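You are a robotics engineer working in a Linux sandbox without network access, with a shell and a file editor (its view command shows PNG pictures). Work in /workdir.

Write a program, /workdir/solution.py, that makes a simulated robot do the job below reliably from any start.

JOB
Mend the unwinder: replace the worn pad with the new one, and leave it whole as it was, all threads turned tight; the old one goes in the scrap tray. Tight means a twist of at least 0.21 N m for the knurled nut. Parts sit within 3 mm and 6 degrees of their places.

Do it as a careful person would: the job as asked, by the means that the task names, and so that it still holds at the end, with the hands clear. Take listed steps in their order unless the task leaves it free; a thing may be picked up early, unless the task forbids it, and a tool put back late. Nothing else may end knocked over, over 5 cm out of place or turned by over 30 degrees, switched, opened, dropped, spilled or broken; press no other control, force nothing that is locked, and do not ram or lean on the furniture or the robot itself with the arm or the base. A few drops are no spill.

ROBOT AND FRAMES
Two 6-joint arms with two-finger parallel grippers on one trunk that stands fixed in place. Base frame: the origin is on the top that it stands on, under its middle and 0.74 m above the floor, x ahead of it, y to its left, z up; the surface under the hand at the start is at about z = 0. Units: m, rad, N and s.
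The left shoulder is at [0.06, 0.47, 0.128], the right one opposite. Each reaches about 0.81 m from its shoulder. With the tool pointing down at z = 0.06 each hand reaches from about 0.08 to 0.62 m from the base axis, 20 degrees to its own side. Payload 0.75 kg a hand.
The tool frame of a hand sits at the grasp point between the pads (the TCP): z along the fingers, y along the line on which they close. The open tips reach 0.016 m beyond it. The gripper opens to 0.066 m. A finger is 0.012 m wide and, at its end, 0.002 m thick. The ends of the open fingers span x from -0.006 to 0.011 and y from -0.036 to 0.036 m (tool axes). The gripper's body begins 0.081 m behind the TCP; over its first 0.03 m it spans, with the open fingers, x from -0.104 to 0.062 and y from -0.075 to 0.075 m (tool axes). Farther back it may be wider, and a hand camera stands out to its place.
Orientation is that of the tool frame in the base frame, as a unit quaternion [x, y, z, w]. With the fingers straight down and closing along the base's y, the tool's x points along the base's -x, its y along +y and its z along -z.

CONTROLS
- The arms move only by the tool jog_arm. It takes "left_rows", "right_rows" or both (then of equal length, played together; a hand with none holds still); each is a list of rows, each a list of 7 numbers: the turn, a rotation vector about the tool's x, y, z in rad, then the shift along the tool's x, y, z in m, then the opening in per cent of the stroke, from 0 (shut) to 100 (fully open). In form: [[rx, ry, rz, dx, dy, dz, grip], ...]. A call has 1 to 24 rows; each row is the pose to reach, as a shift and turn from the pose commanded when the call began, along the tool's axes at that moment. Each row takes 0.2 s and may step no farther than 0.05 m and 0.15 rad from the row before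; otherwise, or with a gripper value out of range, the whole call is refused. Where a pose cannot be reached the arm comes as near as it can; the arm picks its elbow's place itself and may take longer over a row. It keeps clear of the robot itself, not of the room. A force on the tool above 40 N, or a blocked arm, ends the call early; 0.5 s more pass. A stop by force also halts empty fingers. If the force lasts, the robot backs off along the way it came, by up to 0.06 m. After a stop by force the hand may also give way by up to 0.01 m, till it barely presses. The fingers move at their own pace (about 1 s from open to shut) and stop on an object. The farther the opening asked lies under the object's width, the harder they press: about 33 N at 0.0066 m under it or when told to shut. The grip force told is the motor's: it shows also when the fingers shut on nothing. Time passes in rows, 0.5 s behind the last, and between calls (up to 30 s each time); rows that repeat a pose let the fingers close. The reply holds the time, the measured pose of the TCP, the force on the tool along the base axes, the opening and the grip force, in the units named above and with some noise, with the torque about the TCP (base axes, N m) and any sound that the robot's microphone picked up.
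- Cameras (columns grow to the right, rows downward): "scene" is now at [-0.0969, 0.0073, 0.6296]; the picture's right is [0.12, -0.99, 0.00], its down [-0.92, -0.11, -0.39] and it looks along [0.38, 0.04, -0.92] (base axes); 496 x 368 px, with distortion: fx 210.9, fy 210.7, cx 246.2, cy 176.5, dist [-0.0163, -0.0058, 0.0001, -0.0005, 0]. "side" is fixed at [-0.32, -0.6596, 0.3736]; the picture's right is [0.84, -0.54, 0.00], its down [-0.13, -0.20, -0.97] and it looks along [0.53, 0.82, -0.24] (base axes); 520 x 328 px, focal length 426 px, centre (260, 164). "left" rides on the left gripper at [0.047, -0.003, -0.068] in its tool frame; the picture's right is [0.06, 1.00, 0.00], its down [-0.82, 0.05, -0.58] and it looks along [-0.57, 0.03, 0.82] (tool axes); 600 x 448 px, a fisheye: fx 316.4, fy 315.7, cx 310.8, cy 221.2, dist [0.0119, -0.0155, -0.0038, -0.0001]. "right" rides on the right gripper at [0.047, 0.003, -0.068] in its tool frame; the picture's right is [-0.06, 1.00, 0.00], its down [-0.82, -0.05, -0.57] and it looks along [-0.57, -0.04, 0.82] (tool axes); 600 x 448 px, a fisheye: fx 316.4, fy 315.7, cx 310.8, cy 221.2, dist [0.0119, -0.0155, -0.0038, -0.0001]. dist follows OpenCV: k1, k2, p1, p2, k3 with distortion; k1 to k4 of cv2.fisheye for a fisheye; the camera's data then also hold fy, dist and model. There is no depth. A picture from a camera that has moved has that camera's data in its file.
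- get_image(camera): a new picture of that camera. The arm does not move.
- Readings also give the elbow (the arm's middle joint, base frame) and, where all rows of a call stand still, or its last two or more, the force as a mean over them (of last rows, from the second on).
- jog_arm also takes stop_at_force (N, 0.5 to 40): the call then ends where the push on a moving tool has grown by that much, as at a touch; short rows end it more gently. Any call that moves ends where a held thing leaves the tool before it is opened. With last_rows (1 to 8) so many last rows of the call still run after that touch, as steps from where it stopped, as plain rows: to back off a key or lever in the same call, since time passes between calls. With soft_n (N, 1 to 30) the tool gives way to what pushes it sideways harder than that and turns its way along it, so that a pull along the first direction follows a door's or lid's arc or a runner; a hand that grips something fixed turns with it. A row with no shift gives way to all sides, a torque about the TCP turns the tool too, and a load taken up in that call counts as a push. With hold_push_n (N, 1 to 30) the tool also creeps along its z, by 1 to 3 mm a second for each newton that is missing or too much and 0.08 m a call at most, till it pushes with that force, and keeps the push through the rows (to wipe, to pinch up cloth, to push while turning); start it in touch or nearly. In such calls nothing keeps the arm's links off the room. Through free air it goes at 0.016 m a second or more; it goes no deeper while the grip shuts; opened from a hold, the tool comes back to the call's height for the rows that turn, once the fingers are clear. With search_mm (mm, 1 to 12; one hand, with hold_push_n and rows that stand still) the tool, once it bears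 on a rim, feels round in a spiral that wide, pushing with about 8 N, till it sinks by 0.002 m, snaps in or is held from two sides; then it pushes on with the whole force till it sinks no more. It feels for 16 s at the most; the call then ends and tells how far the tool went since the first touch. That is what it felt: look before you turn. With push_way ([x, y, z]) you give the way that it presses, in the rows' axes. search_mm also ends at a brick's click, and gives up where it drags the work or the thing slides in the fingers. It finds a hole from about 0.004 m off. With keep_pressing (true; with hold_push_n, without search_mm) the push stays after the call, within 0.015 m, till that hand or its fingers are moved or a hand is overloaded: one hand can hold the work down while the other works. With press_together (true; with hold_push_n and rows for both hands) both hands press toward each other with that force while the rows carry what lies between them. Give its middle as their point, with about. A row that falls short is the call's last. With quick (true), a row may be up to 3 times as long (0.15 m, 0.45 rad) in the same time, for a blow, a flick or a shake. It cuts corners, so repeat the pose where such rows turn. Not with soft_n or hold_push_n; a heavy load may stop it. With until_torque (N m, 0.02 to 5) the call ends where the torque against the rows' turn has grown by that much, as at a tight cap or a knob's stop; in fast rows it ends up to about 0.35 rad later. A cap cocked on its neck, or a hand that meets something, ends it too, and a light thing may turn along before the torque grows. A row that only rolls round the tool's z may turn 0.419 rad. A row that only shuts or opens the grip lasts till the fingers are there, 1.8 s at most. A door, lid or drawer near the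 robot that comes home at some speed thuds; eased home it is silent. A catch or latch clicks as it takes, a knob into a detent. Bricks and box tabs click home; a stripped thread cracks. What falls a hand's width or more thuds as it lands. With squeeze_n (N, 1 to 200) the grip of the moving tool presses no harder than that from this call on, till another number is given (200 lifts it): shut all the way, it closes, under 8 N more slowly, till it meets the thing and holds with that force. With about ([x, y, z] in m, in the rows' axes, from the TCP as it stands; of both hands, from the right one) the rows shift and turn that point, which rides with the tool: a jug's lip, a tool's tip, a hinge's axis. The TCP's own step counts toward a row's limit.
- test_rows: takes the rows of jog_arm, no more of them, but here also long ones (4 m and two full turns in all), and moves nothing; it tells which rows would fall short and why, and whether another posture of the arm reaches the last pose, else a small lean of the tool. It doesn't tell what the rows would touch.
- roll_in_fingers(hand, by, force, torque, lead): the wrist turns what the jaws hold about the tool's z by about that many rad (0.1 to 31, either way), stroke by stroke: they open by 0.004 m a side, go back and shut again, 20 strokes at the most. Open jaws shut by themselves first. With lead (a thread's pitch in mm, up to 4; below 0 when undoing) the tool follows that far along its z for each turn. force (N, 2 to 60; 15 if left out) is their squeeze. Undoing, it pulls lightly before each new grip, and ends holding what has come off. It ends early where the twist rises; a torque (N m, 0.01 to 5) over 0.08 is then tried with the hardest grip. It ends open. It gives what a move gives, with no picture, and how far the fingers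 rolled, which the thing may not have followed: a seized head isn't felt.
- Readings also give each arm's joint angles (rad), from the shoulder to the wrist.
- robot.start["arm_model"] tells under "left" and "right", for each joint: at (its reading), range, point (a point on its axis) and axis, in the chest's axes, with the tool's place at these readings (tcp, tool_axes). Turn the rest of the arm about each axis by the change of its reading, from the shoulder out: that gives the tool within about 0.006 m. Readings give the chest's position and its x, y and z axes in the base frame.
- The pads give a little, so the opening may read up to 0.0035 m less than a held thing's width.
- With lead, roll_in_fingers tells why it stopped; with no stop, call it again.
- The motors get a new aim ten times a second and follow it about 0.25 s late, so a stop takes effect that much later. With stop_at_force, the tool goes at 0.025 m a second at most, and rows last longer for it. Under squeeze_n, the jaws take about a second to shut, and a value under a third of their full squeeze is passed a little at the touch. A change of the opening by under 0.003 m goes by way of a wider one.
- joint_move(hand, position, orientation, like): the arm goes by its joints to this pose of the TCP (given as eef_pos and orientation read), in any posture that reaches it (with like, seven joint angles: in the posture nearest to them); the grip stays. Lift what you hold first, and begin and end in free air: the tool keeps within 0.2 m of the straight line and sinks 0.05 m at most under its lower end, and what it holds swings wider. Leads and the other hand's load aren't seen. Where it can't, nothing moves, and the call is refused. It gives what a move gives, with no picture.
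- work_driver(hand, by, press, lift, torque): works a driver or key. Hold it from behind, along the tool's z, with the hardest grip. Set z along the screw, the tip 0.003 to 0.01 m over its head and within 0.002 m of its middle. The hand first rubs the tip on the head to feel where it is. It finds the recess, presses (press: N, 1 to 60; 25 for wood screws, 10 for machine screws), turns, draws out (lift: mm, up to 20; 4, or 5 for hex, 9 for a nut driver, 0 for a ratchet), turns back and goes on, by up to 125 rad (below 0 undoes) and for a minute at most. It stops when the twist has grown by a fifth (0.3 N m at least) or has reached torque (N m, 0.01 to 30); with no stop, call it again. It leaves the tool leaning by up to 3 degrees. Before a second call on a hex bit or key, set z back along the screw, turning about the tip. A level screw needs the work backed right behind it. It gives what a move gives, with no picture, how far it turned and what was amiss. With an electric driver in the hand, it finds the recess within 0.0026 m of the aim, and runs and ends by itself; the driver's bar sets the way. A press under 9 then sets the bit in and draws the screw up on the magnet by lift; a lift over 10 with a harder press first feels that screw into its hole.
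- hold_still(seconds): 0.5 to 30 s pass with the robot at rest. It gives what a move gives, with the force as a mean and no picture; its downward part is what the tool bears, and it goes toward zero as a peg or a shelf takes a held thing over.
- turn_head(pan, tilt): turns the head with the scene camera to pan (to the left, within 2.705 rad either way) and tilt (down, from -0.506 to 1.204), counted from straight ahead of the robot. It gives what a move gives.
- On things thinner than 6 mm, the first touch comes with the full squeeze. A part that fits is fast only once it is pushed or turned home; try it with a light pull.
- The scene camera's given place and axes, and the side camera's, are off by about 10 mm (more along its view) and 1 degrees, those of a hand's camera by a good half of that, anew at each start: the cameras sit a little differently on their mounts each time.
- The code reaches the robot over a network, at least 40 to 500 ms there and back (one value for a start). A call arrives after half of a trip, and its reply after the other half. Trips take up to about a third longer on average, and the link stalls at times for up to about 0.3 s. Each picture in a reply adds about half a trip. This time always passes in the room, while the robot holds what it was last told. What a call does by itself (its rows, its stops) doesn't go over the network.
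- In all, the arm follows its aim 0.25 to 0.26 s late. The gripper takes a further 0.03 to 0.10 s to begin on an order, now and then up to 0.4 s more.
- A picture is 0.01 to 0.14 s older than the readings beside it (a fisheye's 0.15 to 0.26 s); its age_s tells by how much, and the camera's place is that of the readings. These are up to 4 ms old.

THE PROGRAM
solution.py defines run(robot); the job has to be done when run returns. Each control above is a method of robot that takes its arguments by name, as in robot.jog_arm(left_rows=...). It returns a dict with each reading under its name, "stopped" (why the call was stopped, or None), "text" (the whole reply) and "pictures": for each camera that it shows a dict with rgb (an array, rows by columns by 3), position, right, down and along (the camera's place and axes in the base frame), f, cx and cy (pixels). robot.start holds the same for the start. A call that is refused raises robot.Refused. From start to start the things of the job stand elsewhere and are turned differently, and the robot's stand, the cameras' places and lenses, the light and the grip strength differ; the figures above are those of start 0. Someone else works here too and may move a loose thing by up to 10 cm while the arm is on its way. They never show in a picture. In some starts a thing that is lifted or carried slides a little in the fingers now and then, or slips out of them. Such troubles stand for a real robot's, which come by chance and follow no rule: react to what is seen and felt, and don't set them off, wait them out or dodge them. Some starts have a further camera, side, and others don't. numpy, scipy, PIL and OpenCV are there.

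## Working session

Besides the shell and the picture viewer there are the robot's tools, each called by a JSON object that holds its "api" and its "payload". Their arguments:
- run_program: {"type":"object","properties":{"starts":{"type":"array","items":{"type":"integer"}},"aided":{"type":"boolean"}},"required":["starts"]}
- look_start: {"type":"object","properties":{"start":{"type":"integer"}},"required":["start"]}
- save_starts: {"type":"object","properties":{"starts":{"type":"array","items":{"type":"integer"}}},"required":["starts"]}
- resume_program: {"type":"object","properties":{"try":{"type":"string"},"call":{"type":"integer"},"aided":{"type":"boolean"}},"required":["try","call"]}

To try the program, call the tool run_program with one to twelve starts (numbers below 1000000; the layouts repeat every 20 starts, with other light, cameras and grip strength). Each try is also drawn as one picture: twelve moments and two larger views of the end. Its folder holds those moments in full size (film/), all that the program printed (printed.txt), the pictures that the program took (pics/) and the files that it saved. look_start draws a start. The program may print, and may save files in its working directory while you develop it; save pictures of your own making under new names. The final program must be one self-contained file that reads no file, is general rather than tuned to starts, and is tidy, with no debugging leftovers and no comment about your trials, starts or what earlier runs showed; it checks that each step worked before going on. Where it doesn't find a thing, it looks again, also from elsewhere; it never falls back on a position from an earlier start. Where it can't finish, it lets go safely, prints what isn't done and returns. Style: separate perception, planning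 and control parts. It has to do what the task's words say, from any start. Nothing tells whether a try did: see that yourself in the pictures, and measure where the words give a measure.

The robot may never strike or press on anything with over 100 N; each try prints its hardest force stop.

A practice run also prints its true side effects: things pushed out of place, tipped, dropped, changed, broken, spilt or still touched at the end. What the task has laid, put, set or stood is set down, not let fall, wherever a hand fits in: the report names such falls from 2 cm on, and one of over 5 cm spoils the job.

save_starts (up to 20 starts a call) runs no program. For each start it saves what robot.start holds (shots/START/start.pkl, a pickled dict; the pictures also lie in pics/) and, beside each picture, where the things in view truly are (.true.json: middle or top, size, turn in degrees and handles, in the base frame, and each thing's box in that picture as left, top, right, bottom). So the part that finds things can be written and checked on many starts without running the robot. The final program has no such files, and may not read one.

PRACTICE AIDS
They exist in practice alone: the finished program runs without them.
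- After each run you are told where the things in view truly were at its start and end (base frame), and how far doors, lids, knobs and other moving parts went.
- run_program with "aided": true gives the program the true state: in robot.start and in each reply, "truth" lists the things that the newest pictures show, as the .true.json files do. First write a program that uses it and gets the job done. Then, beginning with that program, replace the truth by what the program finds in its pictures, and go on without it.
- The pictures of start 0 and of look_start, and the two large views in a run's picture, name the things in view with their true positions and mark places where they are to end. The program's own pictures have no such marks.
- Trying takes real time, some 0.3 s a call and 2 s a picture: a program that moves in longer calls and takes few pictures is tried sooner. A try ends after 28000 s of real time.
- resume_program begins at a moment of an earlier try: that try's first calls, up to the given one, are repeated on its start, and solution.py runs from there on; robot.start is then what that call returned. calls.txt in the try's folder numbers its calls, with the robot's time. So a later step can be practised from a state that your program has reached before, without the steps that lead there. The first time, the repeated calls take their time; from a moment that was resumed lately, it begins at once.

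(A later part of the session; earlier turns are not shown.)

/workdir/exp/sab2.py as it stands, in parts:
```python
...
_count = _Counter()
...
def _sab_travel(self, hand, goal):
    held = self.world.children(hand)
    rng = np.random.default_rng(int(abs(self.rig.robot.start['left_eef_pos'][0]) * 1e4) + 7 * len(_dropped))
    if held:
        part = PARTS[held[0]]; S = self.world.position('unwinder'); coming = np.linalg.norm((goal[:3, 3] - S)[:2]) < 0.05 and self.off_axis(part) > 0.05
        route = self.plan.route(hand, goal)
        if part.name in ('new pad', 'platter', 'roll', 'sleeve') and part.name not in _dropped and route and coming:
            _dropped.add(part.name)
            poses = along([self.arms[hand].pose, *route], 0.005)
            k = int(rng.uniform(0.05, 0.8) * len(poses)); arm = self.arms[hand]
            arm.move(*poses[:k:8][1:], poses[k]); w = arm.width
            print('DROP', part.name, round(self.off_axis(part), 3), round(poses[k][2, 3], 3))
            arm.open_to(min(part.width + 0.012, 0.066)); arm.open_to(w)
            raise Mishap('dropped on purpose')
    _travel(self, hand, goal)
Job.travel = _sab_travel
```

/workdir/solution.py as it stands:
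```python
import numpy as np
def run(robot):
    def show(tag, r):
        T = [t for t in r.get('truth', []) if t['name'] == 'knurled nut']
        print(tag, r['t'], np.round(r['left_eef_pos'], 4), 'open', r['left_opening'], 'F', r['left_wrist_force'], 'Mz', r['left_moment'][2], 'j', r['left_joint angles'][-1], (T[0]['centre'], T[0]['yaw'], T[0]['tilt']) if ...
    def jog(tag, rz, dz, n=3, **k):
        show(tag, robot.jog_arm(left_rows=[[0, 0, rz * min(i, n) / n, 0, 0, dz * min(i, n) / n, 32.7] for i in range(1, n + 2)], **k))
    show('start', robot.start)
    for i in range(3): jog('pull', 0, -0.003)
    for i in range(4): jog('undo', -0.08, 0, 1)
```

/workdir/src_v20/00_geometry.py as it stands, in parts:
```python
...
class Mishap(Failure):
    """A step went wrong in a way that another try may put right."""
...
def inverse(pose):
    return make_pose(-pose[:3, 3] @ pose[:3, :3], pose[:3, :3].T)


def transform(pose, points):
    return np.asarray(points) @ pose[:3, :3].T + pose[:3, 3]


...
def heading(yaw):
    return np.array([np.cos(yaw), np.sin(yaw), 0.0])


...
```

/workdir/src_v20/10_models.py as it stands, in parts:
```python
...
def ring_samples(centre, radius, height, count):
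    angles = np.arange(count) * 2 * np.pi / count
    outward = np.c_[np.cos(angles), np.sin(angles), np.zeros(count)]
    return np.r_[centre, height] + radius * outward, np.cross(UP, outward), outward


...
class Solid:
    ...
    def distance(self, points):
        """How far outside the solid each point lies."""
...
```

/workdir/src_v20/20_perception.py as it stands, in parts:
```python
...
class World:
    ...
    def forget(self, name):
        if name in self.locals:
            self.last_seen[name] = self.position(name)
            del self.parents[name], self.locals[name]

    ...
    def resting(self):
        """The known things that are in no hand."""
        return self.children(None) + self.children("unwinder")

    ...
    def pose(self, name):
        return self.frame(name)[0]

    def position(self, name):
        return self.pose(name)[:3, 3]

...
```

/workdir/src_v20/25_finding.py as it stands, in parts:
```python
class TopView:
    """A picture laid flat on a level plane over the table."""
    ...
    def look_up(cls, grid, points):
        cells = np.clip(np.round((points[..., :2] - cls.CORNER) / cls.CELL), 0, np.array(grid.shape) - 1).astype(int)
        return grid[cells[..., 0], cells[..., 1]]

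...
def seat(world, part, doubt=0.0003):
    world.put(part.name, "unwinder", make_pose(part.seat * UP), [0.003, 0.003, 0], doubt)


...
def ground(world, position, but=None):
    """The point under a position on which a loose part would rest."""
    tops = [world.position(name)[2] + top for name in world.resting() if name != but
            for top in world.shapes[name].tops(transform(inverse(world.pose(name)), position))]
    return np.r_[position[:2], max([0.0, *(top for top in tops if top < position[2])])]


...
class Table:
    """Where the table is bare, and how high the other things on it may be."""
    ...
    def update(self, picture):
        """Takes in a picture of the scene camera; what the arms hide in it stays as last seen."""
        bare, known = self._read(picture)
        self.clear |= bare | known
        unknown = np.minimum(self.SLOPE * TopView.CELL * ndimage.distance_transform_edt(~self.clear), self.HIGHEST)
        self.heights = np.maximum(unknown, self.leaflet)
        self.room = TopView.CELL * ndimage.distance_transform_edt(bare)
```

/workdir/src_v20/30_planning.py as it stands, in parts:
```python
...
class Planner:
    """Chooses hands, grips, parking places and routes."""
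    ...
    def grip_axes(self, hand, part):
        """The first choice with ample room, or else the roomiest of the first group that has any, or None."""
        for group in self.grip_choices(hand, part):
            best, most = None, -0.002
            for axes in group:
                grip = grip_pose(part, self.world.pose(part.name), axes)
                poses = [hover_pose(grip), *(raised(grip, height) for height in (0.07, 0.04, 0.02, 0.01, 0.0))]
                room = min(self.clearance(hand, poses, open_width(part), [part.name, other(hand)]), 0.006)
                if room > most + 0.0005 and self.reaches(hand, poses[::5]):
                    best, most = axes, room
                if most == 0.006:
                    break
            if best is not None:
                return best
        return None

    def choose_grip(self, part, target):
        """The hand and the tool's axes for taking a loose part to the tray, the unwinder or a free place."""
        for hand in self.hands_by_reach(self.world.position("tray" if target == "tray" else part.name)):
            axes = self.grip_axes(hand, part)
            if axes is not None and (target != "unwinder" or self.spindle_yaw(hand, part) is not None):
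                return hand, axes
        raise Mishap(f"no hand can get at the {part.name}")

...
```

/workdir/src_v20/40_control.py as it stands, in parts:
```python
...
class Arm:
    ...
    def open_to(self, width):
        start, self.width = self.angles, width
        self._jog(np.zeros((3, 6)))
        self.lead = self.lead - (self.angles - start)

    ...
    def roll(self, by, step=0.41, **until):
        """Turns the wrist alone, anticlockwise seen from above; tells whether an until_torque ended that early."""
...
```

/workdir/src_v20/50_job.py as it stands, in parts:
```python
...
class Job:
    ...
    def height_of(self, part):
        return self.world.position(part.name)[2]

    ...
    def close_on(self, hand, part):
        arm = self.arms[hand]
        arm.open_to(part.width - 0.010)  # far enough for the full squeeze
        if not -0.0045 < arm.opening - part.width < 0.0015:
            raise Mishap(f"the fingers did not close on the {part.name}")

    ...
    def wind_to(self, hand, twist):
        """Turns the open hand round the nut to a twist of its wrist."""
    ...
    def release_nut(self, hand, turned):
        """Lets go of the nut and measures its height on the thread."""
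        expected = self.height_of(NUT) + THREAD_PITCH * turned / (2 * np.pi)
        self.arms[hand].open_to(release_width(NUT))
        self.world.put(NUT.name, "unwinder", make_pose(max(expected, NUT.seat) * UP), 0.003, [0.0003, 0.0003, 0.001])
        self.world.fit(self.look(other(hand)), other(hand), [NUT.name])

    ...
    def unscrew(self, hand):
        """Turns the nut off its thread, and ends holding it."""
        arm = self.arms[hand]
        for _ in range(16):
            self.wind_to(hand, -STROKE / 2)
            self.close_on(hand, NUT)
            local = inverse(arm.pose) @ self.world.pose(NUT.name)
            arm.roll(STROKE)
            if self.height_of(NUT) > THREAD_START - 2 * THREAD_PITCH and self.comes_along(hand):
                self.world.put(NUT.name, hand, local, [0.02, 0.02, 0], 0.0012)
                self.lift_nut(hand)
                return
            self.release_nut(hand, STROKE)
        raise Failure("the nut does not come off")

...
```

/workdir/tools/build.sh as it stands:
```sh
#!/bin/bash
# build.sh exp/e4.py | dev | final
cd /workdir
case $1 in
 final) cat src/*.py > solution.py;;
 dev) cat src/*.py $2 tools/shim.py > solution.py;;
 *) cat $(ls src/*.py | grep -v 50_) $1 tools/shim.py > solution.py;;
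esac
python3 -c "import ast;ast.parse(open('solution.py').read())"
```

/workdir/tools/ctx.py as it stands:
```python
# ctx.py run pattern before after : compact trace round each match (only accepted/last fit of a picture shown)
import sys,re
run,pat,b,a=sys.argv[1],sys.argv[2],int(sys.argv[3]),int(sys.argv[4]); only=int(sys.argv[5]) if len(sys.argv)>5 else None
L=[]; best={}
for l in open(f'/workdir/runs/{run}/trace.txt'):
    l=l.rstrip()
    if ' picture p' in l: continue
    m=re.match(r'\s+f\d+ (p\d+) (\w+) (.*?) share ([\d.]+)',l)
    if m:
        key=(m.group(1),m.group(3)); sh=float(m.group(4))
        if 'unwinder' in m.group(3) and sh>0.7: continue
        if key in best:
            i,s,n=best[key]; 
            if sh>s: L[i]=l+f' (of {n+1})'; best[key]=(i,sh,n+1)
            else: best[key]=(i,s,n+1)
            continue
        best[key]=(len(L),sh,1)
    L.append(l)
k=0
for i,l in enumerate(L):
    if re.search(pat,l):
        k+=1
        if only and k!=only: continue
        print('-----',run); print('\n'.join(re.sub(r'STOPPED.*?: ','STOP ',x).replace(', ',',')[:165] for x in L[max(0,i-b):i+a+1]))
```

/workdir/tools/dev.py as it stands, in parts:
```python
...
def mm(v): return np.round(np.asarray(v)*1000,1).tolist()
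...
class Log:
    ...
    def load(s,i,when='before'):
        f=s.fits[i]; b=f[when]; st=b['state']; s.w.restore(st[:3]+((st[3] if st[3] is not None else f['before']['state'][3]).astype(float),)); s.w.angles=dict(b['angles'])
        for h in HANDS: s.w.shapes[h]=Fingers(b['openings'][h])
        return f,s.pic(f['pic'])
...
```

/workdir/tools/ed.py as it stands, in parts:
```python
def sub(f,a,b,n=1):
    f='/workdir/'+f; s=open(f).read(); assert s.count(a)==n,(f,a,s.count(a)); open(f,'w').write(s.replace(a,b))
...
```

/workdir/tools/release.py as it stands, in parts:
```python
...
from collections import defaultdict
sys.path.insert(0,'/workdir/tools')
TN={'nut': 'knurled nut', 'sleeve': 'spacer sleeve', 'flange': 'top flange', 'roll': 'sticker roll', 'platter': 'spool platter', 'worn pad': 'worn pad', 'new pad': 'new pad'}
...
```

{"api": "resume_program", "payload": {"try": "028_start233", "call": 667, "aided": true}}

```text
start 233: the program ran to its end; ended at 1247 s after 7 calls; force stops 0; side effects: unwinder nut is still touched; picture: runs/030_start233/film.png
truly, at the start (base frame, m): new pad middle [0.033, 0.165, 0.005], turned 26.0 degrees; spool platter middle [0.24, 0.05, 0.055], turned -90.0 degrees; sticker roll middle [0.24, 0.05, 0.06], turned -90.0 degrees; top flange middle [0.24, 0.05, 0.089], turned -90.0 degrees; spacer sleeve middle [0.24, 0.05, 0.108], turned -90.0 degrees; knurled nut middle [0.24, 0.05, 0.125], turned -90.0 degrees; pad tray top [0.29, -0.22, 0.004], turned -90.0 degrees; unwinder leaflet middle [0.497, 0.15, 0.133], turned -106.0 degrees; scrap tray middle [0.29, -0.22, 0.013], turned -90.0 degrees
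truly, at the end (base frame, m): spool platter middle [0.24, 0.05, 0.055], turned 148.0 degrees; sticker roll middle [0.24, 0.049, 0.06], turned -75.0 degrees; top flange middle [0.239, 0.05, 0.09], turned -91.0 degrees; spacer sleeve middle [0.24, 0.05, 0.108], turned -105.0 degrees; knurled nut middle [0.24, 0.051, 0.138], turned 121.0 degrees; worn pad middle [0.291, -0.219, 0.009], turned -162.0 degrees; scrap tray middle [0.29, -0.22, 0.013], turned -90.0 degrees; unwinder leaflet middle [0.497, 0.15, 0.133], turned -106.0 degrees
start 1237.8 [0.2395 0.0458 0.1418] open 0.0302 F [0.0, -1.2, 0.5] Mz -0.03 j -2.698 ([0.24, 0.05, 0.133], 103.0, 0) None
pull 1239.3 [0.2394 0.0462 0.1426] open 0.0302 F [-0.4, 2.7, -2.3] Mz 0.04 j -2.7 ([0.24, 0.05, 0.134], 103.0, 0) None
pull 1240.9 [0.2394 0.0464 0.1442] open 0.0302 F [-1.6, 4.0, -4.0] Mz 0.04 j -2.7 ([0.24, 0.051, 0.135], 103.0, 0) None
pull 1242.5 [0.2395 0.0464 0.1457] open 0.0302 F [-1.3, 1.6, -4.8] Mz 0.03 j -2.7 ([0.24, 0.051, 0.137], 103.0, 0) None
undo 1243.7 [0.2393 0.0463 0.1459] open 0.0302 F [0.5, 0.2, -3.9] Mz -0.13 j -2.634 ([0.24, 0.051, 0.137], 107.0, 0) None
undo 1244.8 [0.2396 0.0465 0.1462] open 0.0302 F [0.7, -1.2, -2.4] Mz -0.08 j -2.552 ([0.24, 0.051, 0.137], 111.0, 0) None
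undo 1246.0 [0.2392 0.0465 0.1466] open 0.0302 F [-0.5, 0.6, -3.5] Mz -0.08 j -2.473 ([0.24, 0.051, 0.138], 116.0, 0) None
undo 1247.1 [0.2394 0.0466 0.1469] open 0.0302 F [-0.9, 2.4, -3.8] Mz -0.12 j -2.388 ([0.24, 0.051, 0.138], 121.0, 0) None
```

```bash
cd /workdir && cat > tools/strokes.py <<'E'
import pickle,numpy as np,glob,sys,os
for run in sorted(sum([glob.glob('/workdir/runs/'+a+'_*') for a in sys.argv[1:]],[])):
    L=pickle.load(open(f'{run}/log.pkl','rb')); C=L['calls']; out=[]
    nut=lambda r:([t for t in r.get('truth',[]) if t['name']=='knurled nut'] or [None])[0]
    for i,c in enumerate(C):
        r=c[3]
        if c[1] and c[0]=='jog_arm':
            h=c[1]; rows=np.array(c[2][h+'_rows'])
            if rows[-1,2]<-5 and np.abs(rows[-1,3:6]).max()==0 and r[h+'_opening']<0.035:
                a,b=nut(C[i-1][3]),nut(r)
                d=np.linalg.norm(np.array(r[h+'_eef_pos'])-C[i-1][3][h+'_eef_pos'])*1e3
                out.append(f"{(b['yaw']-a['yaw']-5)%360+5:.0f}/{d:.0f}mm/z{b['centre'][2]*1e3:.0f}" if a and b else '?')
    print(os.path.basename(run),len(out),*out[-4:])
E
python3 tools/strokes.py 025 026
```

```text
025_start107 8 309/2mm/z131 308/1mm/z132 309/1mm/z133 309/2mm/z133
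025_start211 8 307/2mm/z131 308/1mm/z132 309/1mm/z133 309/1mm/z134
025_start212 8 308/1mm/z131 308/1mm/z132 309/2mm/z133 309/2mm/z134
025_start213 8 309/2mm/z131 308/1mm/z132 309/1mm/z133 309/1mm/z133
025_start214 8 308/2mm/z131 308/1mm/z132 309/2mm/z133 309/1mm/z133
025_start215 8 309/1mm/z131 308/1mm/z132 308/1mm/z133 309/2mm/z134
025_start216 8 309/2mm/z131 307/1mm/z132 309/2mm/z133 309/2mm/z134
025_start217 8 307/1mm/z131 308/1mm/z132 310/1mm/z133 309/1mm/z133
025_start218 7 309/1mm/z130 308/2mm/z131 309/1mm/z132 309/1mm/z133
025_start219 8 310/1mm/z131 308/2mm/z132 309/1mm/z133 310/1mm/z134
025_start220 8 308/1mm/z131 308/1mm/z132 309/1mm/z133 308/1mm/z133
025_start221 8 307/1mm/z131 307/2mm/z132 308/1mm/z133 309/2mm/z134
026_start211 8 308/1mm/z131 308/1mm/z132 309/1mm/z133 309/1mm/z134
026_start212 8 307/1mm/z131 308/1mm/z132 310/1mm/z133 309/1mm/z134
026_start216 8 308/2mm/z131 308/2mm/z132 309/1mm/z133 309/0mm/z133
026_start222 7 310/1mm/z130 309/1mm/z131 309/1mm/z132 309/1mm/z133
026_start223 7 310/1mm/z130 308/2mm/z131 308/1mm/z132 310/1mm/z133
026_start224 8 308/1mm/z131 309/1mm/z132 308/1mm/z133 309/1mm/z134
026_start225 8 310/1mm/z131 306/1mm/z132 308/1mm/z133 309/1mm/z134
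026_start226 8 308/2mm/z131 309/1mm/z132 309/2mm/z133 309/2mm/z135
026_start227 8 308/2mm/z131 308/1mm/z132 309/1mm/z133 310/1mm/z133
026_start228 7 310/1mm/z130 308/1mm/z131 308/2mm/z132 310/1mm/z133
026_start229 8 309/1mm/z131 307/2mm/z132 308/2mm/z133 309/1mm/z133
026_start230 8 308/1mm/z131 308/1mm/z132 309/1mm/z133 310/1mm/z133
```

```bash
cd /workdir && cat > /tmp/e.py <<'E'
import sys; sys.path.insert(0,'tools')
from ed import *
sub(j,'''        arm = self.arms[hand]
        for _ in range(16):
            self.wind_to(hand, -STROKE / 2)
            self.close_on(hand, NUT)
            local = inverse(arm.pose) @ self.world.pose(NUT.name)
            arm.roll(STROKE)
''','''        arm = self.arms[hand]
        may_be_loose = self.height_of(NUT) > THREAD_START - THREAD_PITCH  # then it is pulled at before it is turned
        for stroke in [0.0] * int(may_be_loose) + [STROKE] * 16:
            self.wind_to(hand, -stroke / 2)
            self.close_on(hand, NUT)
            local = inverse(arm.pose) @ self.world.pose(NUT.name)
            arm.roll(stroke)
''')
sub(j,'self.release_nut(hand, STROKE)','self.release_nut(hand, stroke)')
E
python3 /tmp/e.py; cat > tools/reachmap.py <<'E'
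# where near the spindle can a fallen, upright part be gripped?
import sys; sys.path.insert(0,'/workdir/tools')
from dev import *
L=Log(sys.argv[1]); w=L.w
i=[k for k,f in enumerate(L.fits) if f['camera']=='scene' and f['names']==['tray']][0]
j=[k for k,f in enumerate(L.fits) if f['names']==['nut']][0]
f,pic=L.load(i,'after'); L.load(j,'before'); P=Planner(w,Table(w,pic)); S=w.position('unwinder')
for name in sys.argv[2:]:
    part=PARTS[name]; L.load(j,'before'); order=['new pad','platter','roll','flange','sleeve','nut']
    w.forget('worn pad'); seat(w,NEW_PAD)
    for n in order[order.index(name):]: w.forget(n)
    print(name, mm(S))
    for dx in np.arange(0.14,-0.121,-0.02):
        row=''
        for dy in np.arange(0.14,-0.141,-0.02):
            g=ground(w,S+[dx,dy,0.2]) ; lay(w,part,g)
            if np.hypot(dx,dy)<part.solid.radius+0.005 or min(w.shapes[n].distance(transform(inverse(w.pose(n)),transform(w.pose(name),ring_samples([0,0],part.solid.radius,0.002,16)[0]))).min() for n in w.resting() if n!=name)<=0: row+=' .'; w.forget(name); continue
            try: h,a=P.choose_grip(part,'unwinder'); row+=' '+h[0]
            except Mishap: row+=' X'
            w.forget(name)
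        print(row)
E
OMP_NUM_THREADS=1 timeout 280 python3 tools/reachmap.py 028_start234 'new pad' > /tmp/a.txt & sleep 2; sed -i 's/for height in (0.07, 0.04, 0.02, 0.01, 0.0))\]/for height in (0.07, 0.04, 0.02, 0.01, 0.003))]/' src/30_planning.py; OMP_NUM_THREADS=1 timeout 280 python3 tools/reachmap.py 028_start234 'new pad' > /tmp/b.txt; wait; paste /tmp/a.txt /tmp/b.txt
```

```text
new pad [143.5, 47.8, 0.0]	new pad [143.5, 47.8, 0.0]
 X X X X X X X X X X X X r r r	 X X X X X X X X X X X X r r r
 X X X X X X X X X X X X r r r	 X X X X X X X X X X X r r r r
 X X X X X X X X X X r r r r r	 X X X X X X X X X X r r r r r
 l l l . . . . . . . . . . . r	 l l l . . . . . . . . . . . r
 l l . . X X X X X X . . . . .	 l l . . l l l X X r . . . . .
 l l . . l X . . . X r r r . .	 l l . . l l . . . r r r r . .
 l l . . X . . . . . X r r . .	 l l . . l . . . . . r r r . .
 l l . . X . . . . . X l . . .	 l l . . l . . . . . r r . . .
 l l . . X . . . . . X l r . .	 l l . . l . . . . . r r r . .
 l l . . l X . . . X X l r . .	 l l . . l l . . . r r r r . .
 l l . . . X X X X X X X X . .	 l l . . . l l X X X r r r . .
 l l l . . . . . . . . . . . r	 l l l . . . . . . . . . . . r
 l l l l l l l X X X X r X r r	 l l l l l l l X X X X r r r r
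 l l l l l l l X X X X X r r r	 l l l l l l l X X X X X r r r
```

```bash
cd /workdir && cat > tools/moved.py <<'E'
# if a parked part is moved by 6-10 cm to a bare place, can it be gripped?
import sys,glob,os; sys.path.insert(0,'/workdir/tools')
from dev import *
from multiprocessing import Pool
def one(run):
    L=Log(run); w=L.w; rng=np.random.default_rng(0); out=[]
    i=[k for k,f in enumerate(L.fits) if f['camera']=='scene' and f['names']==['tray']][0]
    j=[k for k,f in enumerate(L.fits) if f['names']==['nut']][0]
    f,pic=L.load(i,'after'); L.load(j,'before'); P=Planner(w,Table(w,pic))
    sp=[k for k,p in enumerate(L.L['pics']) if p['camera']=='scene']; P.table.update(L.pic(sp[1])); room=P.table.room.copy()
    for name in ['new pad','platter','roll','flange','sleeve','nut']:
        part=PARTS[name]
        k=[k for k,f in enumerate(L.fits) if f['names']==[name] and f['before']['state'][2][name] is None and f['camera']!='scene' and 'worn pad' in f['before']['state'][2] and f['before']['state'][2]['worn pad'] is None][0]
        L.load(k,'before'); p0=w.position(name); n=0
        for _ in range(60):
            q=p0+rng.uniform(0.06,0.1)*heading(rng.uniform(0,6.3)); q[2]=0
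            if TopView.look_up(room,q)<part.solid.radius-0.005: continue
            if min(w.shapes[o].distance(transform(inverse(w.pose(o)),q[None]+0.003*UP))[0] for o in w.resting() if o!=name)<part.solid.radius+0.005: continue
            lay(w,part,q)
            try: P.choose_grip(part,'unwinder'); ok=1
            except Mishap: ok=0
            out.append((run,name,ok,mm(q[:2]),round(float(TopView.look_up(room,q)),3))); n+=1
            if n==10: break
    return out
if __name__=='__main__':
    runs=[os.path.basename(r) for r in sorted(sum([glob.glob('/workdir/runs/'+a+'_*') for a in sys.argv[1:]],[])) if r[-13:]!='025_start211']
    R=sum(Pool(2).map(one,runs),[])
    for n in PARTS:
        s=[r for r in R if r[1]==n]
        if s: print(n,len(s),sum(1-r[2] for r in s))
    for r in R:
        if not r[2]: print(*r)
E
OMP_NUM_THREADS=1 timeout 570 python3 tools/moved.py 026
```

```text
new pad 120 0
platter 82 0
roll 102 4
flange 65 0
sleeve 120 3
nut 120 10
026_start212 nut 0 [372.8, 58.7] 0.018
026_start212 nut 0 [362.5, 116.3] 0.021
026_start222 nut 0 [428.2, 110.5] 0.02
026_start223 nut 0 [307.8, -155.1] 0.018
026_start225 roll 0 [161.3, 396.9] 0.03
026_start225 roll 0 [167.0, 402.9] 0.03
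026_start225 sleeve 0 [304.1, 332.8] 0.012
026_start225 sleeve 0 [334.5, 270.6] 0.007
026_start225 sleeve 0 [340.3, 265.1] 0.006
026_start225 nut 0 [346.3, 221.0] 0.012
026_start227 nut 0 [288.6, 187.7] 0.013
026_start229 roll 0 [431.6, 302.6] 0.025
026_start229 roll 0 [404.9, 294.2] 0.026
026_start229 nut 0 [373.6, 192.4] 0.012
026_start229 nut 0 [353.6, 111.3] 0.017
026_start229 nut 0 [371.2, 137.7] 0.021
026_start230 nut 0 [382.1, 125.1] 0.03
```

```bash
cd /workdir && cat > tools/moves.py <<'E'
import sys,glob,os,pickle,numpy as np
R={'knurled nut':.0158,'spacer sleeve':.0106,'top flange':.05,'sticker roll':.029,'spool platter':.05,'worn pad':.027,'new pad':.027,'scrap tray':.06}
for r in sorted(glob.glob('/workdir/runs/0[12][0-9]_*')):
    if not os.path.exists(r+'/log.pkl') or int(os.path.basename(r)[:3]) in (21,27,28,29,30) or int(os.path.basename(r)[:3])<12: continue
    L=pickle.load(open(r+'/log.pkl','rb')); last={}; grip={}
    for t in L['start'].get('truth',[]): last[t['name']]=t
    busy=False
    for c in L['calls']:
        rep=c[3]
        for t in rep.get('truth',[]):
            n=t['name']
            if n in R and n in last and 'centre' in t:
                a,b=np.array(last[n]['centre']),np.array(t['centre'])
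                if np.linalg.norm(a-b)>0.03 and abs(a[2]-b[2])<0.0015 and a[2]<0.025:
                    lf=last.get('unwinder leaflet'); s=''
                    if lf:
                        y=np.radians(lf['yaw']+90); d=b[:2]-lf['centre'][:2]; u=np.array([np.cos(y),np.sin(y)]); s=f"leaflet front gap {-(d@u)-0.0965-R[n]:.3f} side {abs(d@[-u[1],u[0]])-0.21:.3f}"
                    o=min((np.linalg.norm(np.array(last[m]['centre'][:2])-b[:2])-R[m]-R[n],m) for m in R if m in last and m!=n)
                    print(os.path.basename(r),n,a[:2],'->',b[:2],round(np.linalg.norm(a-b),3),s,round(o[0],3),o[1],'turret',round(np.linalg.norm(b[:2]-[0.06-0.0,0.47])-R[n],3))
            last[n]=t
E
timeout 570 python3 tools/moves.py
```

```text
013_start19 sticker roll [0.329 0.265] -> [0.396 0.297] 0.074 leaflet front gap -0.018 side 0.066 0.106 spacer sleeve turret 0.349
023_start107 top flange [0.054 0.224] -> [-0.007  0.24 ] 0.063 leaflet front gap 0.262 side -0.173 0.102 new pad turret 0.19
024_start206 new pad [0.142 0.178] -> [0.11  0.125] 0.062 leaflet front gap 0.385 side -0.187 0.165 spool platter turret 0.322
025_start215 sticker roll [0.342 0.286] -> [0.264 0.287] 0.078 leaflet front gap 0.232 side -0.147 0.074 top flange turret 0.245
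025_start216 sticker roll [0.186 0.27 ] -> [0.176 0.343] 0.074 leaflet front gap 0.229 side -0.013 0.062 top flange turret 0.143
025_start219 spacer sleeve [0.269 0.23 ] -> [0.201 0.206] 0.072 leaflet front gap 0.185 side -0.045 0.08 knurled nut turret 0.289
026_start212 knurled nut [0.296 0.11 ] -> [0.23  0.174] 0.092 leaflet front gap 0.130 side -0.078 0.113 spool platter turret 0.326
026_start225 top flange [0.308 0.5  ] -> [0.364 0.513] 0.057 leaflet front gap -0.146 side 0.127 0.201 spacer sleeve turret 0.257
026_start227 new pad [0.133 0.128] -> [0.179 0.156] 0.054 leaflet front gap 0.083 side -0.140 0.042 knurled nut turret 0.309
```

```bash
cd /workdir && cat >> exp/sab2.py <<'E'
_ln = Job.lift_nut
def _sab_ln(self, hand):
    _count['ln'] += 1
    if _count['ln'] == 1:
        arm = self.arms[hand]; w = arm.width
        arm.open_to(0.045); arm.open_to(0.04); print('DROP nut on the spindle')
        raise Mishap('dropped on purpose')
    _ln(self, hand)
Job.lift_nut = _sab_ln
E
rm -rf src_v21; cp -r src src_v21; tools/build.sh dev exp/sab2.py
```

```text
(no output)
```

{"api": "run_program", "payload": {"starts": [233,234,236,243], "aided": true}}

```text
start 233: the program ran to its end; ended at 1534 s after 830 calls; force stops 0; side effects: none; picture: runs/031_start233/film.png
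truly, at the start (base frame, m): new pad middle [0.033, 0.165, 0.005], turned 26.0 degrees; spool platter middle [0.24, 0.05, 0.055], turned -90.0 degrees; sticker roll middle [0.24, 0.05, 0.06], turned -90.0 degrees; top flange middle [0.24, 0.05, 0.089], turned -90.0 degrees; spacer sleeve middle [0.24, 0.05, 0.108], turned -90.0 degrees; knurled nut middle [0.24, 0.05, 0.125], turned -90.0 degrees; pad tray top [0.29, -0.22, 0.004], turned -90.0 degrees; unwinder leaflet middle [0.497, 0.15, 0.133], turned -106.0 degrees; scrap tray middle [0.29, -0.22, 0.013], turned -90.0 degrees
truly, at the end (base frame, m): new pad middle [0.24, 0.049, 0.031], turned 85.0 degrees; spool platter middle [0.24, 0.05, 0.055], turned -139.0 degrees; sticker roll middle [0.24, 0.05, 0.06], turned -74.0 degrees; top flange middle [0.24, 0.051, 0.089], turned -91.0 degrees; spacer sleeve middle [0.24, 0.05, 0.108], turned -103.0 degrees; knurled nut middle [0.24, 0.05, 0.125], turned 175.0 degrees; worn pad middle [0.291, -0.22, 0.009], turned -164.0 degrees; pad tray top [0.29, -0.22, 0.004], turned -90.0 degrees; scrap tray middle [0.29, -0.22, 0.013], turned -90.0 degrees
DROP nut on the spindle
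Trying again: dropped on purpose.
Trying again: on purpose.
Trying again: on purpose.
Trying again: on purpose.
Trying again: on purpose.
Trying again: on purpose.
Trying again: on purpose.
DROP new pad 0.15 0.173
Trying again: dropped on purpose.
DROP platter 0.174 0.193
Trying again: dropped on purpose.
DROP roll 0.25 0.197
Trying again: dropped on purpose.
Trying again: on purpose.
Trying again: on purpose.
DROP sleeve 0.177 0.122
Trying again: dropped on purpose.
Trying again: on purpose.
Trying again: on purpose.
The nut is tight, at about 0.36 N m.
The unwinder is mended, and the worn pad is in the scrap tray.

start 234: the program ran to its end; ended at 1708 s after 883 calls; force stops 0; side effects: none; picture: runs/031_start234/film.png
truly, at the start (base frame, m): new pad middle [0.104, 0.179, 0.005], turned -51.0 degrees; spool platter middle [0.14, 0.05, 0.055], turned -90.0 degrees; sticker roll middle [0.14, 0.05, 0.06], turned -90.0 degrees; top flange middle [0.14, 0.05, 0.089], turned -90.0 degrees; spacer sleeve middle [0.14, 0.05, 0.108], turned -90.0 degrees; knurled nut middle [0.14, 0.05, 0.125], turned -90.0 degrees; pad tray top [0.19, -0.22, 0.004], turned -90.0 degrees; unwinder leaflet middle [0.355, 0.21, 0.133], turned -94.0 degrees; scrap tray middle [0.19, -0.22, 0.013], turned -90.0 degrees
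truly, at the end (base frame, m): new pad middle [0.14, 0.05, 0.031], turned -36.0 degrees; spool platter middle [0.14, 0.051, 0.055], turned -92.0 degrees; sticker roll middle [0.139, 0.051, 0.06], turned -110.0 degrees; top flange middle [0.14, 0.05, 0.089], turned -86.0 degrees; spacer sleeve middle [0.14, 0.05, 0.108], turned -81.0 degrees; knurled nut middle [0.14, 0.05, 0.125], turned 138.0 degrees; worn pad middle [0.189, -0.219, 0.009], turned -170.0 degrees; pad tray top [0.19, -0.219, 0.004], turned -90.0 degrees; unwinder leaflet middle [0.355, 0.21, 0.133], turned -94.0 degrees; scrap tray middle [0.19, -0.219, 0.013], turned -90.0 degrees
DROP nut on the spindle
Trying again: dropped on purpose.
Trying again: no hand can get at the nut.
Trying again: the nut is not where it was.
Trying again: on purpose.
Trying again: on purpose.
Trying again: on purpose.
Trying again: on purpose.
Trying again: on purpose.
Trying again: on purpose.
DROP new pad 0.059 0.173
Trying again: dropped on purpose.
DROP platter 0.3 0.164
Trying again: dropped on purpose.
DROP roll 0.137 0.198
Trying again: dropped on purpose.
Trying again: on purpose.
Trying again: on purpose.
DROP sleeve 0.207 0.138
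Trying again: dropped on purpose.
Trying again: on purpose.
Trying again: on purpose.
The nut is tight, at about 0.44 N m.
The unwinder is mended, and the worn pad is in the scrap tray.

start 236: the program ran to its end; ended at 1559 s after 827 calls; force stops 0; side effects: none; picture: runs/031_start236/film.png
truly, at the start (base frame, m): new pad middle [0.175, 0.139, 0.005], turned -52.0 degrees; spool platter middle [0.34, 0.05, 0.055], turned -90.0 degrees; sticker roll middle [0.34, 0.05, 0.06], turned -90.0 degrees; top flange middle [0.34, 0.05, 0.089], turned -90.0 degrees; spacer sleeve middle [0.34, 0.05, 0.108], turned -90.0 degrees; knurled nut middle [0.34, 0.05, 0.125], turned -90.0 degrees; pad tray top [0.39, -0.22, 0.004], turned -90.0 degrees; unwinder leaflet middle [0.516, 0.123, 0.133], turned -94.0 degrees; scrap tray middle [0.39, -0.22, 0.013], turned -90.0 degrees
truly, at the end (base frame, m): new pad middle [0.34, 0.05, 0.031], turned -28.0 degrees; spool platter middle [0.34, 0.05, 0.055], turned -92.0 degrees; sticker roll middle [0.341, 0.049, 0.06], turned -77.0 degrees; top flange middle [0.34, 0.05, 0.089], turned -91.0 degrees; spacer sleeve middle [0.34, 0.05, 0.108], turned -115.0 degrees; knurled nut middle [0.34, 0.05, 0.125], turned 155.0 degrees; worn pad middle [0.388, -0.218, 0.009], turned -151.0 degrees; pad tray top [0.39, -0.22, 0.004], turned -90.0 degrees; scrap tray middle [0.39, -0.22, 0.013], turned -90.0 degrees
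DROP nut on the spindle
Trying again: dropped on purpose.
Trying again: on purpose.
Trying again: on purpose.
Trying again: on purpose.
Trying again: on purpose.
Trying again: on purpose.
Trying again: on purpose.
DROP new pad 0.19 0.162
Trying again: dropped on purpose.
DROP platter 0.313 0.104
Trying again: dropped on purpose.
DROP roll 0.239 0.197
Trying again: dropped on purpose.
Trying again: on purpose.
Trying again: on purpose.
DROP sleeve 0.129 0.177
Trying again: dropped on purpose.
Trying again: on purpose.
Trying again: on purpose.
The nut is tight, at about 0.37 N m.
The unwinder is mended, and the worn pad is in the scrap tray.

start 243: the program ran to its end; ended at 1635 s after 883 calls; force stops 0; side effects: none; picture: runs/031_start243/film.png
truly, at the start (base frame, m): new pad middle [0.069, 0.153, 0.005], turned -99.0 degrees; spool platter middle [0.14, -0.05, 0.055], turned -90.0 degrees; sticker roll middle [0.14, -0.05, 0.06], turned -90.0 degrees; top flange middle [0.14, -0.05, 0.089], turned -90.0 degrees; spacer sleeve middle [0.14, -0.05, 0.108], turned -90.0 degrees; knurled nut middle [0.14, -0.05, 0.125], turned -90.0 degrees; pad tray top [0.19, -0.32, 0.004], turned -90.0 degrees; scrap tray middle [0.19, -0.32, 0.013], turned -90.0 degrees
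truly, at the end (base frame, m): new pad middle [0.14, -0.05, 0.031], turned -82.0 degrees; spool platter middle [0.14, -0.049, 0.055], turned -175.0 degrees; sticker roll middle [0.14, -0.049, 0.06], turned -19.0 degrees; top flange middle [0.141, -0.05, 0.089], turned -93.0 degrees; spacer sleeve middle [0.14, -0.049, 0.108], turned -68.0 degrees; knurled nut middle [0.14, -0.05, 0.125], turned -166.0 degrees; worn pad middle [0.201, -0.326, 0.009], turned 156.0 degrees; pad tray top [0.19, -0.32, 0.004], turned -90.0 degrees; scrap tray middle [0.19, -0.32, 0.013], turned -90.0 degrees
DROP nut on the spindle
Trying again: dropped on purpose.
Trying again: on purpose.
Trying again: on purpose.
Trying again: on purpose.
Trying again: on purpose.
Trying again: on purpose.
Trying again: on purpose.
DROP new pad 0.218 0.138
Trying again: dropped on purpose.
DROP platter 0.13 0.191
Trying again: dropped on purpose.
DROP roll 0.097 0.197
Trying again: dropped on purpose.
Trying again: on purpose.
Trying again: on purpose.
DROP sleeve 0.175 0.177
Trying again: dropped on purpose.
Trying again: no hand can get at the sleeve.
Trying again: on purpose.
Trying again: on purpose.
Trying again: the right wrist was stopped (stopped in row 14 (right hand): the held thing left the tool; the commanded pose is now the measured one).
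The nut is tight, at about 0.37 N m.
The unwinder is mended, and the worn pad is in the scrap tray.
```

```bash
cd /workdir; python3 tools/ctx.py 031_start243 'wrist was stopped' 26 6 1;  python3 tools/ctx.py 031_start234 'no hand can get' 22 22 1
```

```text
----- 031_start243
!! Mishap on purpose
== recover nut
#744 t=1342.7  right 3 at [140.5,-48.6,144.5] yaw 79.2 lean 2.0 open 49.4 F [0.9,1.9,0.9] Mz 0.05
#745 t=1344.5  right 5 at [141.2,-47.4,167.9] yaw 79.1 lean 2.4 open 49.4 F [2.0,7.1,1.2] Mz 0.03
    f731 p246 left nut share 0.87 moved 4.4 0.1 mid [140.7,-49.7,133.2] tilt [-0.0,0.1] true ([140.0,-50.0,133.0],0,-140.0) (of 2)
== draw_off nut unwinder
#747 t=1346.7  right 3 at [140.7,-47.5,167.9] yaw 79.1 lean 2.4 open 49.4 F [0.3,4.0,0.6] Mz -0.01
#748 t=1348.7  right 6 at [139.5,-50.9,173.7] yaw 79.1 lean 0.2 open 49.4 F [-0.4,0.5,-0.1] Mz -0.02
#750 t=1351.0  right 4 at [139.1,-50.6,171.1] yaw 79.3 lean 0.2 open 49.4 F [-1.7,-2.6,-1.6] Mz -0.1
#752 t=1353.3  right 4 at [140.5,-51.0,167.4] yaw 79.2 lean 0.3 open 49.4 F [-1.3,-7.2,-3.0] Mz 0.07
#753 t=1354.9  right 4 at [140.9,-49.2,167.4] yaw 79.1 lean 0.5 open 49.4 F [-1.4,-4.9,-2.3] Mz 0.0
#754 t=1357.2  right 7 at [140.9,-47.2,145.9] yaw 79.3 lean 0.4 open 49.4 F [0.6,2.1,0.7] Mz -0.01
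#756 t=1359.4  right 4 at [141.6,-48.5,144.9] yaw 79.1 lean 0.3 open 49.4 F [0.8,5.3,2.5] Mz -0.03
#757 t=1361.1  right 4 at [140.8,-50.6,142.8] yaw 79.1 lean 0.3 open 49.4 F [-0.3,-3.2,-1.7] Mz -0.01
#758 t=1362.7  right 4 at [140.9,-50.2,142.8] yaw 79.3 lean 0.2 open 49.4 F [-0.7,-6.0,-2.5] Mz 0.06
== unscrew right
#759 t=1364.0  right 2 at [140.9,-50.3,143.1] yaw 77.2 lean 0.3 open 49.4 F [0.6,-1.5,-0.7] Mz 0.1
#760 t=1365.6  right 3 at [140.5,-50.3,143.1] yaw 77.0 lean 0.3 open 29.6 F [-0.5,-3.0,0.4] Mz 0.07
#761 t=1366.8  right 2 at [140.5,-50.3,143.1] yaw 77.0 lean 0.3 open 29.6 F [-0.9,-2.4,0.2] Mz 0.05
#762 t=1369.4  right 6 at [140.5,-50.4,143.5] yaw 77.0 lean 0.7 open 29.6 F [0.0,-1.9,-10.1] Mz 0.11
#763 t=1371.0  right 4 at [140.9,-50.5,143.5] yaw 77.0 lean 0.7 open 29.6 F [1.2,7.8,0.5] Mz 0.06
#764 t=1372.6  right 3 at [140.0,-50.0,144.0] yaw 77.0 lean 0.5 open 42.2 F [1.6,7.1,0.3] Mz -0.05
    f737 p250 left nut share 0.84 moved 0.0 0.0 mid [140.8,-49.7,133.0] tilt [0.0,-0.0] true ([140.0,-50.0,133.0],0,-142.0)
#766 t=1375.8  right 8 at [140.6,-50.7,144.0] yaw -77.5 lean 0.6 open 42.2 F [1.2,2.8,-1.1] Mz 0.08
#767 t=1377.4  right 3 at [141.4,-50.5,144.0] yaw -77.9 lean 0.6 open 30.0 F [1.5,4.1,0.7] Mz 0.18
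#768 t=1380.9  right 15 at [161.3,-55.9,145.2] yaw 173.3 lean 1.4 open 19.1 F [-0.5,-5.1,-2.3] Mz 0.09 STOP the held thing left the tool; the commanded pose is now t
!! Mishap the right wrist was stopped (stopped in row 14 (right hand): the held thing left the tool; the commanded pose is now the measured one)
== recover nut
#769 t=1382.7  right 3 at [161.1,-54.9,145.2] yaw 172.7 lean 1.2 open 50.2 F [0.5,-0.2,0.4] Mz 0.04
#770 t=1384.5  right 5 at [162.1,-54.3,166.1] yaw 172.7 lean 1.5 open 50.2 F [-0.1,-0.1,-1.8] Mz 0.05
    f740 p251 left nut share 0.90 moved 4.3 0.2 mid [140.6,-49.7,133.3] tilt [-0.1,0.1] true ([140.0,-50.0,133.0],0,-136.0) (of 2)
== draw_off nut unwinder
#772 t=1386.7  right 3 at [162.1,-54.3,166.1] yaw 172.7 lean 1.5 open 50.2 F [0.2,-0.2,-0.8] Mz 0.0
----- 031_start234
    f30 p19 right nut share 0.97 moved 0.0 0.0 mid [143.7,47.7,132.8] tilt [-0.0,-0.0] true ([140.0,50.0,133.0],0,-101.0)
#77 t=162.1  left 15 at [143.7,49.0,142.6] yaw 127.3 lean 0.3 open 42.3 F [-0.2,0.5,-3.5] Mz 0.09
#78 t=163.7  left 4 at [143.3,48.1,142.6] yaw 127.0 lean 0.3 open 42.3 F [0.4,-4.4,-0.2] Mz 0.1
#79 t=165.4  left 3 at [143.3,47.9,143.0] yaw 126.9 lean 0.2 open 29.5 F [2.4,-8.3,0.1] Mz 0.08
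#80 t=169.2  left 15 at [144.3,48.1,143.0] yaw 75.8 lean 0.1 open 29.5 F [2.2,-4.5,0.0] Mz -0.11
#81 t=171.3  left 6 at [143.0,49.6,150.2] yaw 75.7 lean 0.3 open 29.5 F [0.3,3.4,-2.6] Mz -0.02
#82 t=172.9  left 3 at [143.2,49.8,150.8] yaw 75.7 lean 0.3 open 45.2 F [-1.2,6.3,-2.7] Mz -0.06
#83 t=174.6  left 3 at [143.3,48.4,150.8] yaw 75.7 lean 0.2 open 40.7 F [-0.3,0.8,-0.2] Mz -0.05
!! Mishap dropped on purpose
== recover nut
#84 t=176.5  left 5 at [143.2,49.6,166.8] yaw 75.7 lean 0.1 open 40.7 F [-0.8,4.7,-3.2] Mz -0.08
#85 t=178.9  left 8 at [142.9,49.8,166.8] yaw -78.5 lean 0.2 open 40.7 F [0.3,-3.2,-0.9] Mz 0.08
#86 t=180.8  left 3 at [143.1,49.8,166.8] yaw -78.5 lean 0.1 open 66.1 F [0.5,-0.2,-1.1] Mz -0.05
#87 t=184.3  left 13 at [112.1,199.7,161.0] yaw -79.2 lean 43.4 open 66.1 F [-2.2,-3.0,0.6] Mz 0.06
    f33 p20 left nut share 0.45 moved 0.0 0.0 mid [143.7,48.1,137.5] tilt [0.0,0.0] true ([139.0,54.0,133.0],30,-148.0) (of 2)
    f36 p21 right nut share 0.34 moved 0.0 0.0 mid [143.7,48.0,125.5] tilt [0.0,0.0] true ([139.0,54.0,133.0],30,-148.0)
== search nut
#90 t=190.9  right 21 at [220.2,-473.0,315.2] yaw -0.2 lean 1.6 open 65.9 F [-2.5,2.1,-5.9] Mz -0.07
#91 t=192.5  right 4 at [218.1,-473.0,317.3] yaw -0.3 lean 1.3 open 65.9 F [-1.5,-1.1,0.5] Mz 0.09
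#92 t=195.8  left 12 at [126.0,136.0,169.5] yaw -78.8 lean 5.4 open 66.1 F [-0.2,-0.2,-0.3] Mz 0.11
    f48 p22 left nut share 0.70 moved 28.6 7.3 mid [182.6,-83.9,15.8] tilt [-52.5,-22.9] true ([139.0,54.0,133.0],30,-148.0) (of 10)
== pick_up nut table
!! Mishap no hand can get at the nut
== recover nut
#94 t=200.5  left 11 at [114.3,200.1,161.3] yaw -78.5 lean 43.3 open 66.1 F [3.1,-2.6,-0.3] Mz -0.08
#96 t=206.3  right 21 at [120.7,-104.8,189.1] yaw 81.0 lean 42.6 open 65.9 F [1.4,0.1,3.3] Mz 0.01
#97 t=207.9  right 4 at [121.2,-106.1,157.4] yaw 80.9 lean 42.6 open 65.9 F [2.2,2.3,-2.4] Mz 0.05
== search nut
#99 t=211.9  right 12 at [164.0,-165.7,170.6] yaw 71.0 lean 5.9 open 65.9 F [1.5,2.8,0.3] Mz 0.04
#101 t=216.1  right 12 at [221.4,-164.8,167.9] yaw 111.9 lean 5.9 open 65.9 F [0.4,-0.9,-3.0] Mz 0.07
#103 t=221.6  right 19 at [113.4,-125.6,171.2] yaw 31.6 lean 6.3 open 65.9 F [-0.3,-1.9,-1.9] Mz -0.03
#105 t=227.4  right 20 at [219.9,-471.8,315.7] yaw -0.3 lean 2.0 open 65.9 F [1.2,0.8,-0.3] Mz -0.08
#106 t=232.5  left 21 at [220.6,470.1,315.3] yaw 0.1 lean 1.3 open 66.1 F [-3.8,-0.2,-6.7] Mz -0.11
#107 t=234.2  left 4 at [219.5,470.6,318.3] yaw 0.2 lean 0.9 open 66.1 F [-0.2,2.9,0.8] Mz -0.09
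    f62 p28 scene nut share 0.93 moved 1.6 0.0 mid [160.4,57.1,92.8] tilt [0.0,0.0] true ([139.0,54.0,133.0],30,-148.0)
== pick_up nut table
#109 t=237.0  left 3 at [219.3,470.5,317.8] yaw 0.2 lean 0.9 open 50.0 F [-1.4,-0.5,0.9] Mz 0.02
#110 t=242.1  left 21 at [166.9,92.9,315.5] yaw -116.3 lean 0.8 open 50.0 F [-3.0,10.5,-8.4] Mz 0.06
#111 t=244.8  left 9 at [160.3,55.2,181.6] yaw -128.2 lean 0.5 open 50.0 F [-0.5,-1.4,0.2] Mz -0.11
    f63 p29 left nut share 0.57 moved 30.8 3.2 mid [154.1,55.2,92.8] tilt [0.0,0.0] true ([139.0,54.0,133.0],30,-148.0)
#113 t=247.4  left 3 at [180.7,62.0,171.6] yaw -125.4 lean 1.9 open 50.0 F [0.9,-1.6,0.4] Mz -0.07
#114 t=249.7  left 7 at [154.1,55.0,184.0] yaw -117.4 lean 0.1 open 50.0 F [0.0,-1.5,-1.0] Mz -0.06
    f64 p30 left nut share 0.32 moved 0.0 0.0 mid [154.1,55.2,92.8] tilt [0.0,0.0] true ([139.0,54.0,133.0],30,-148.0)
!! Mishap the nut is not where it was
== recover nut
```

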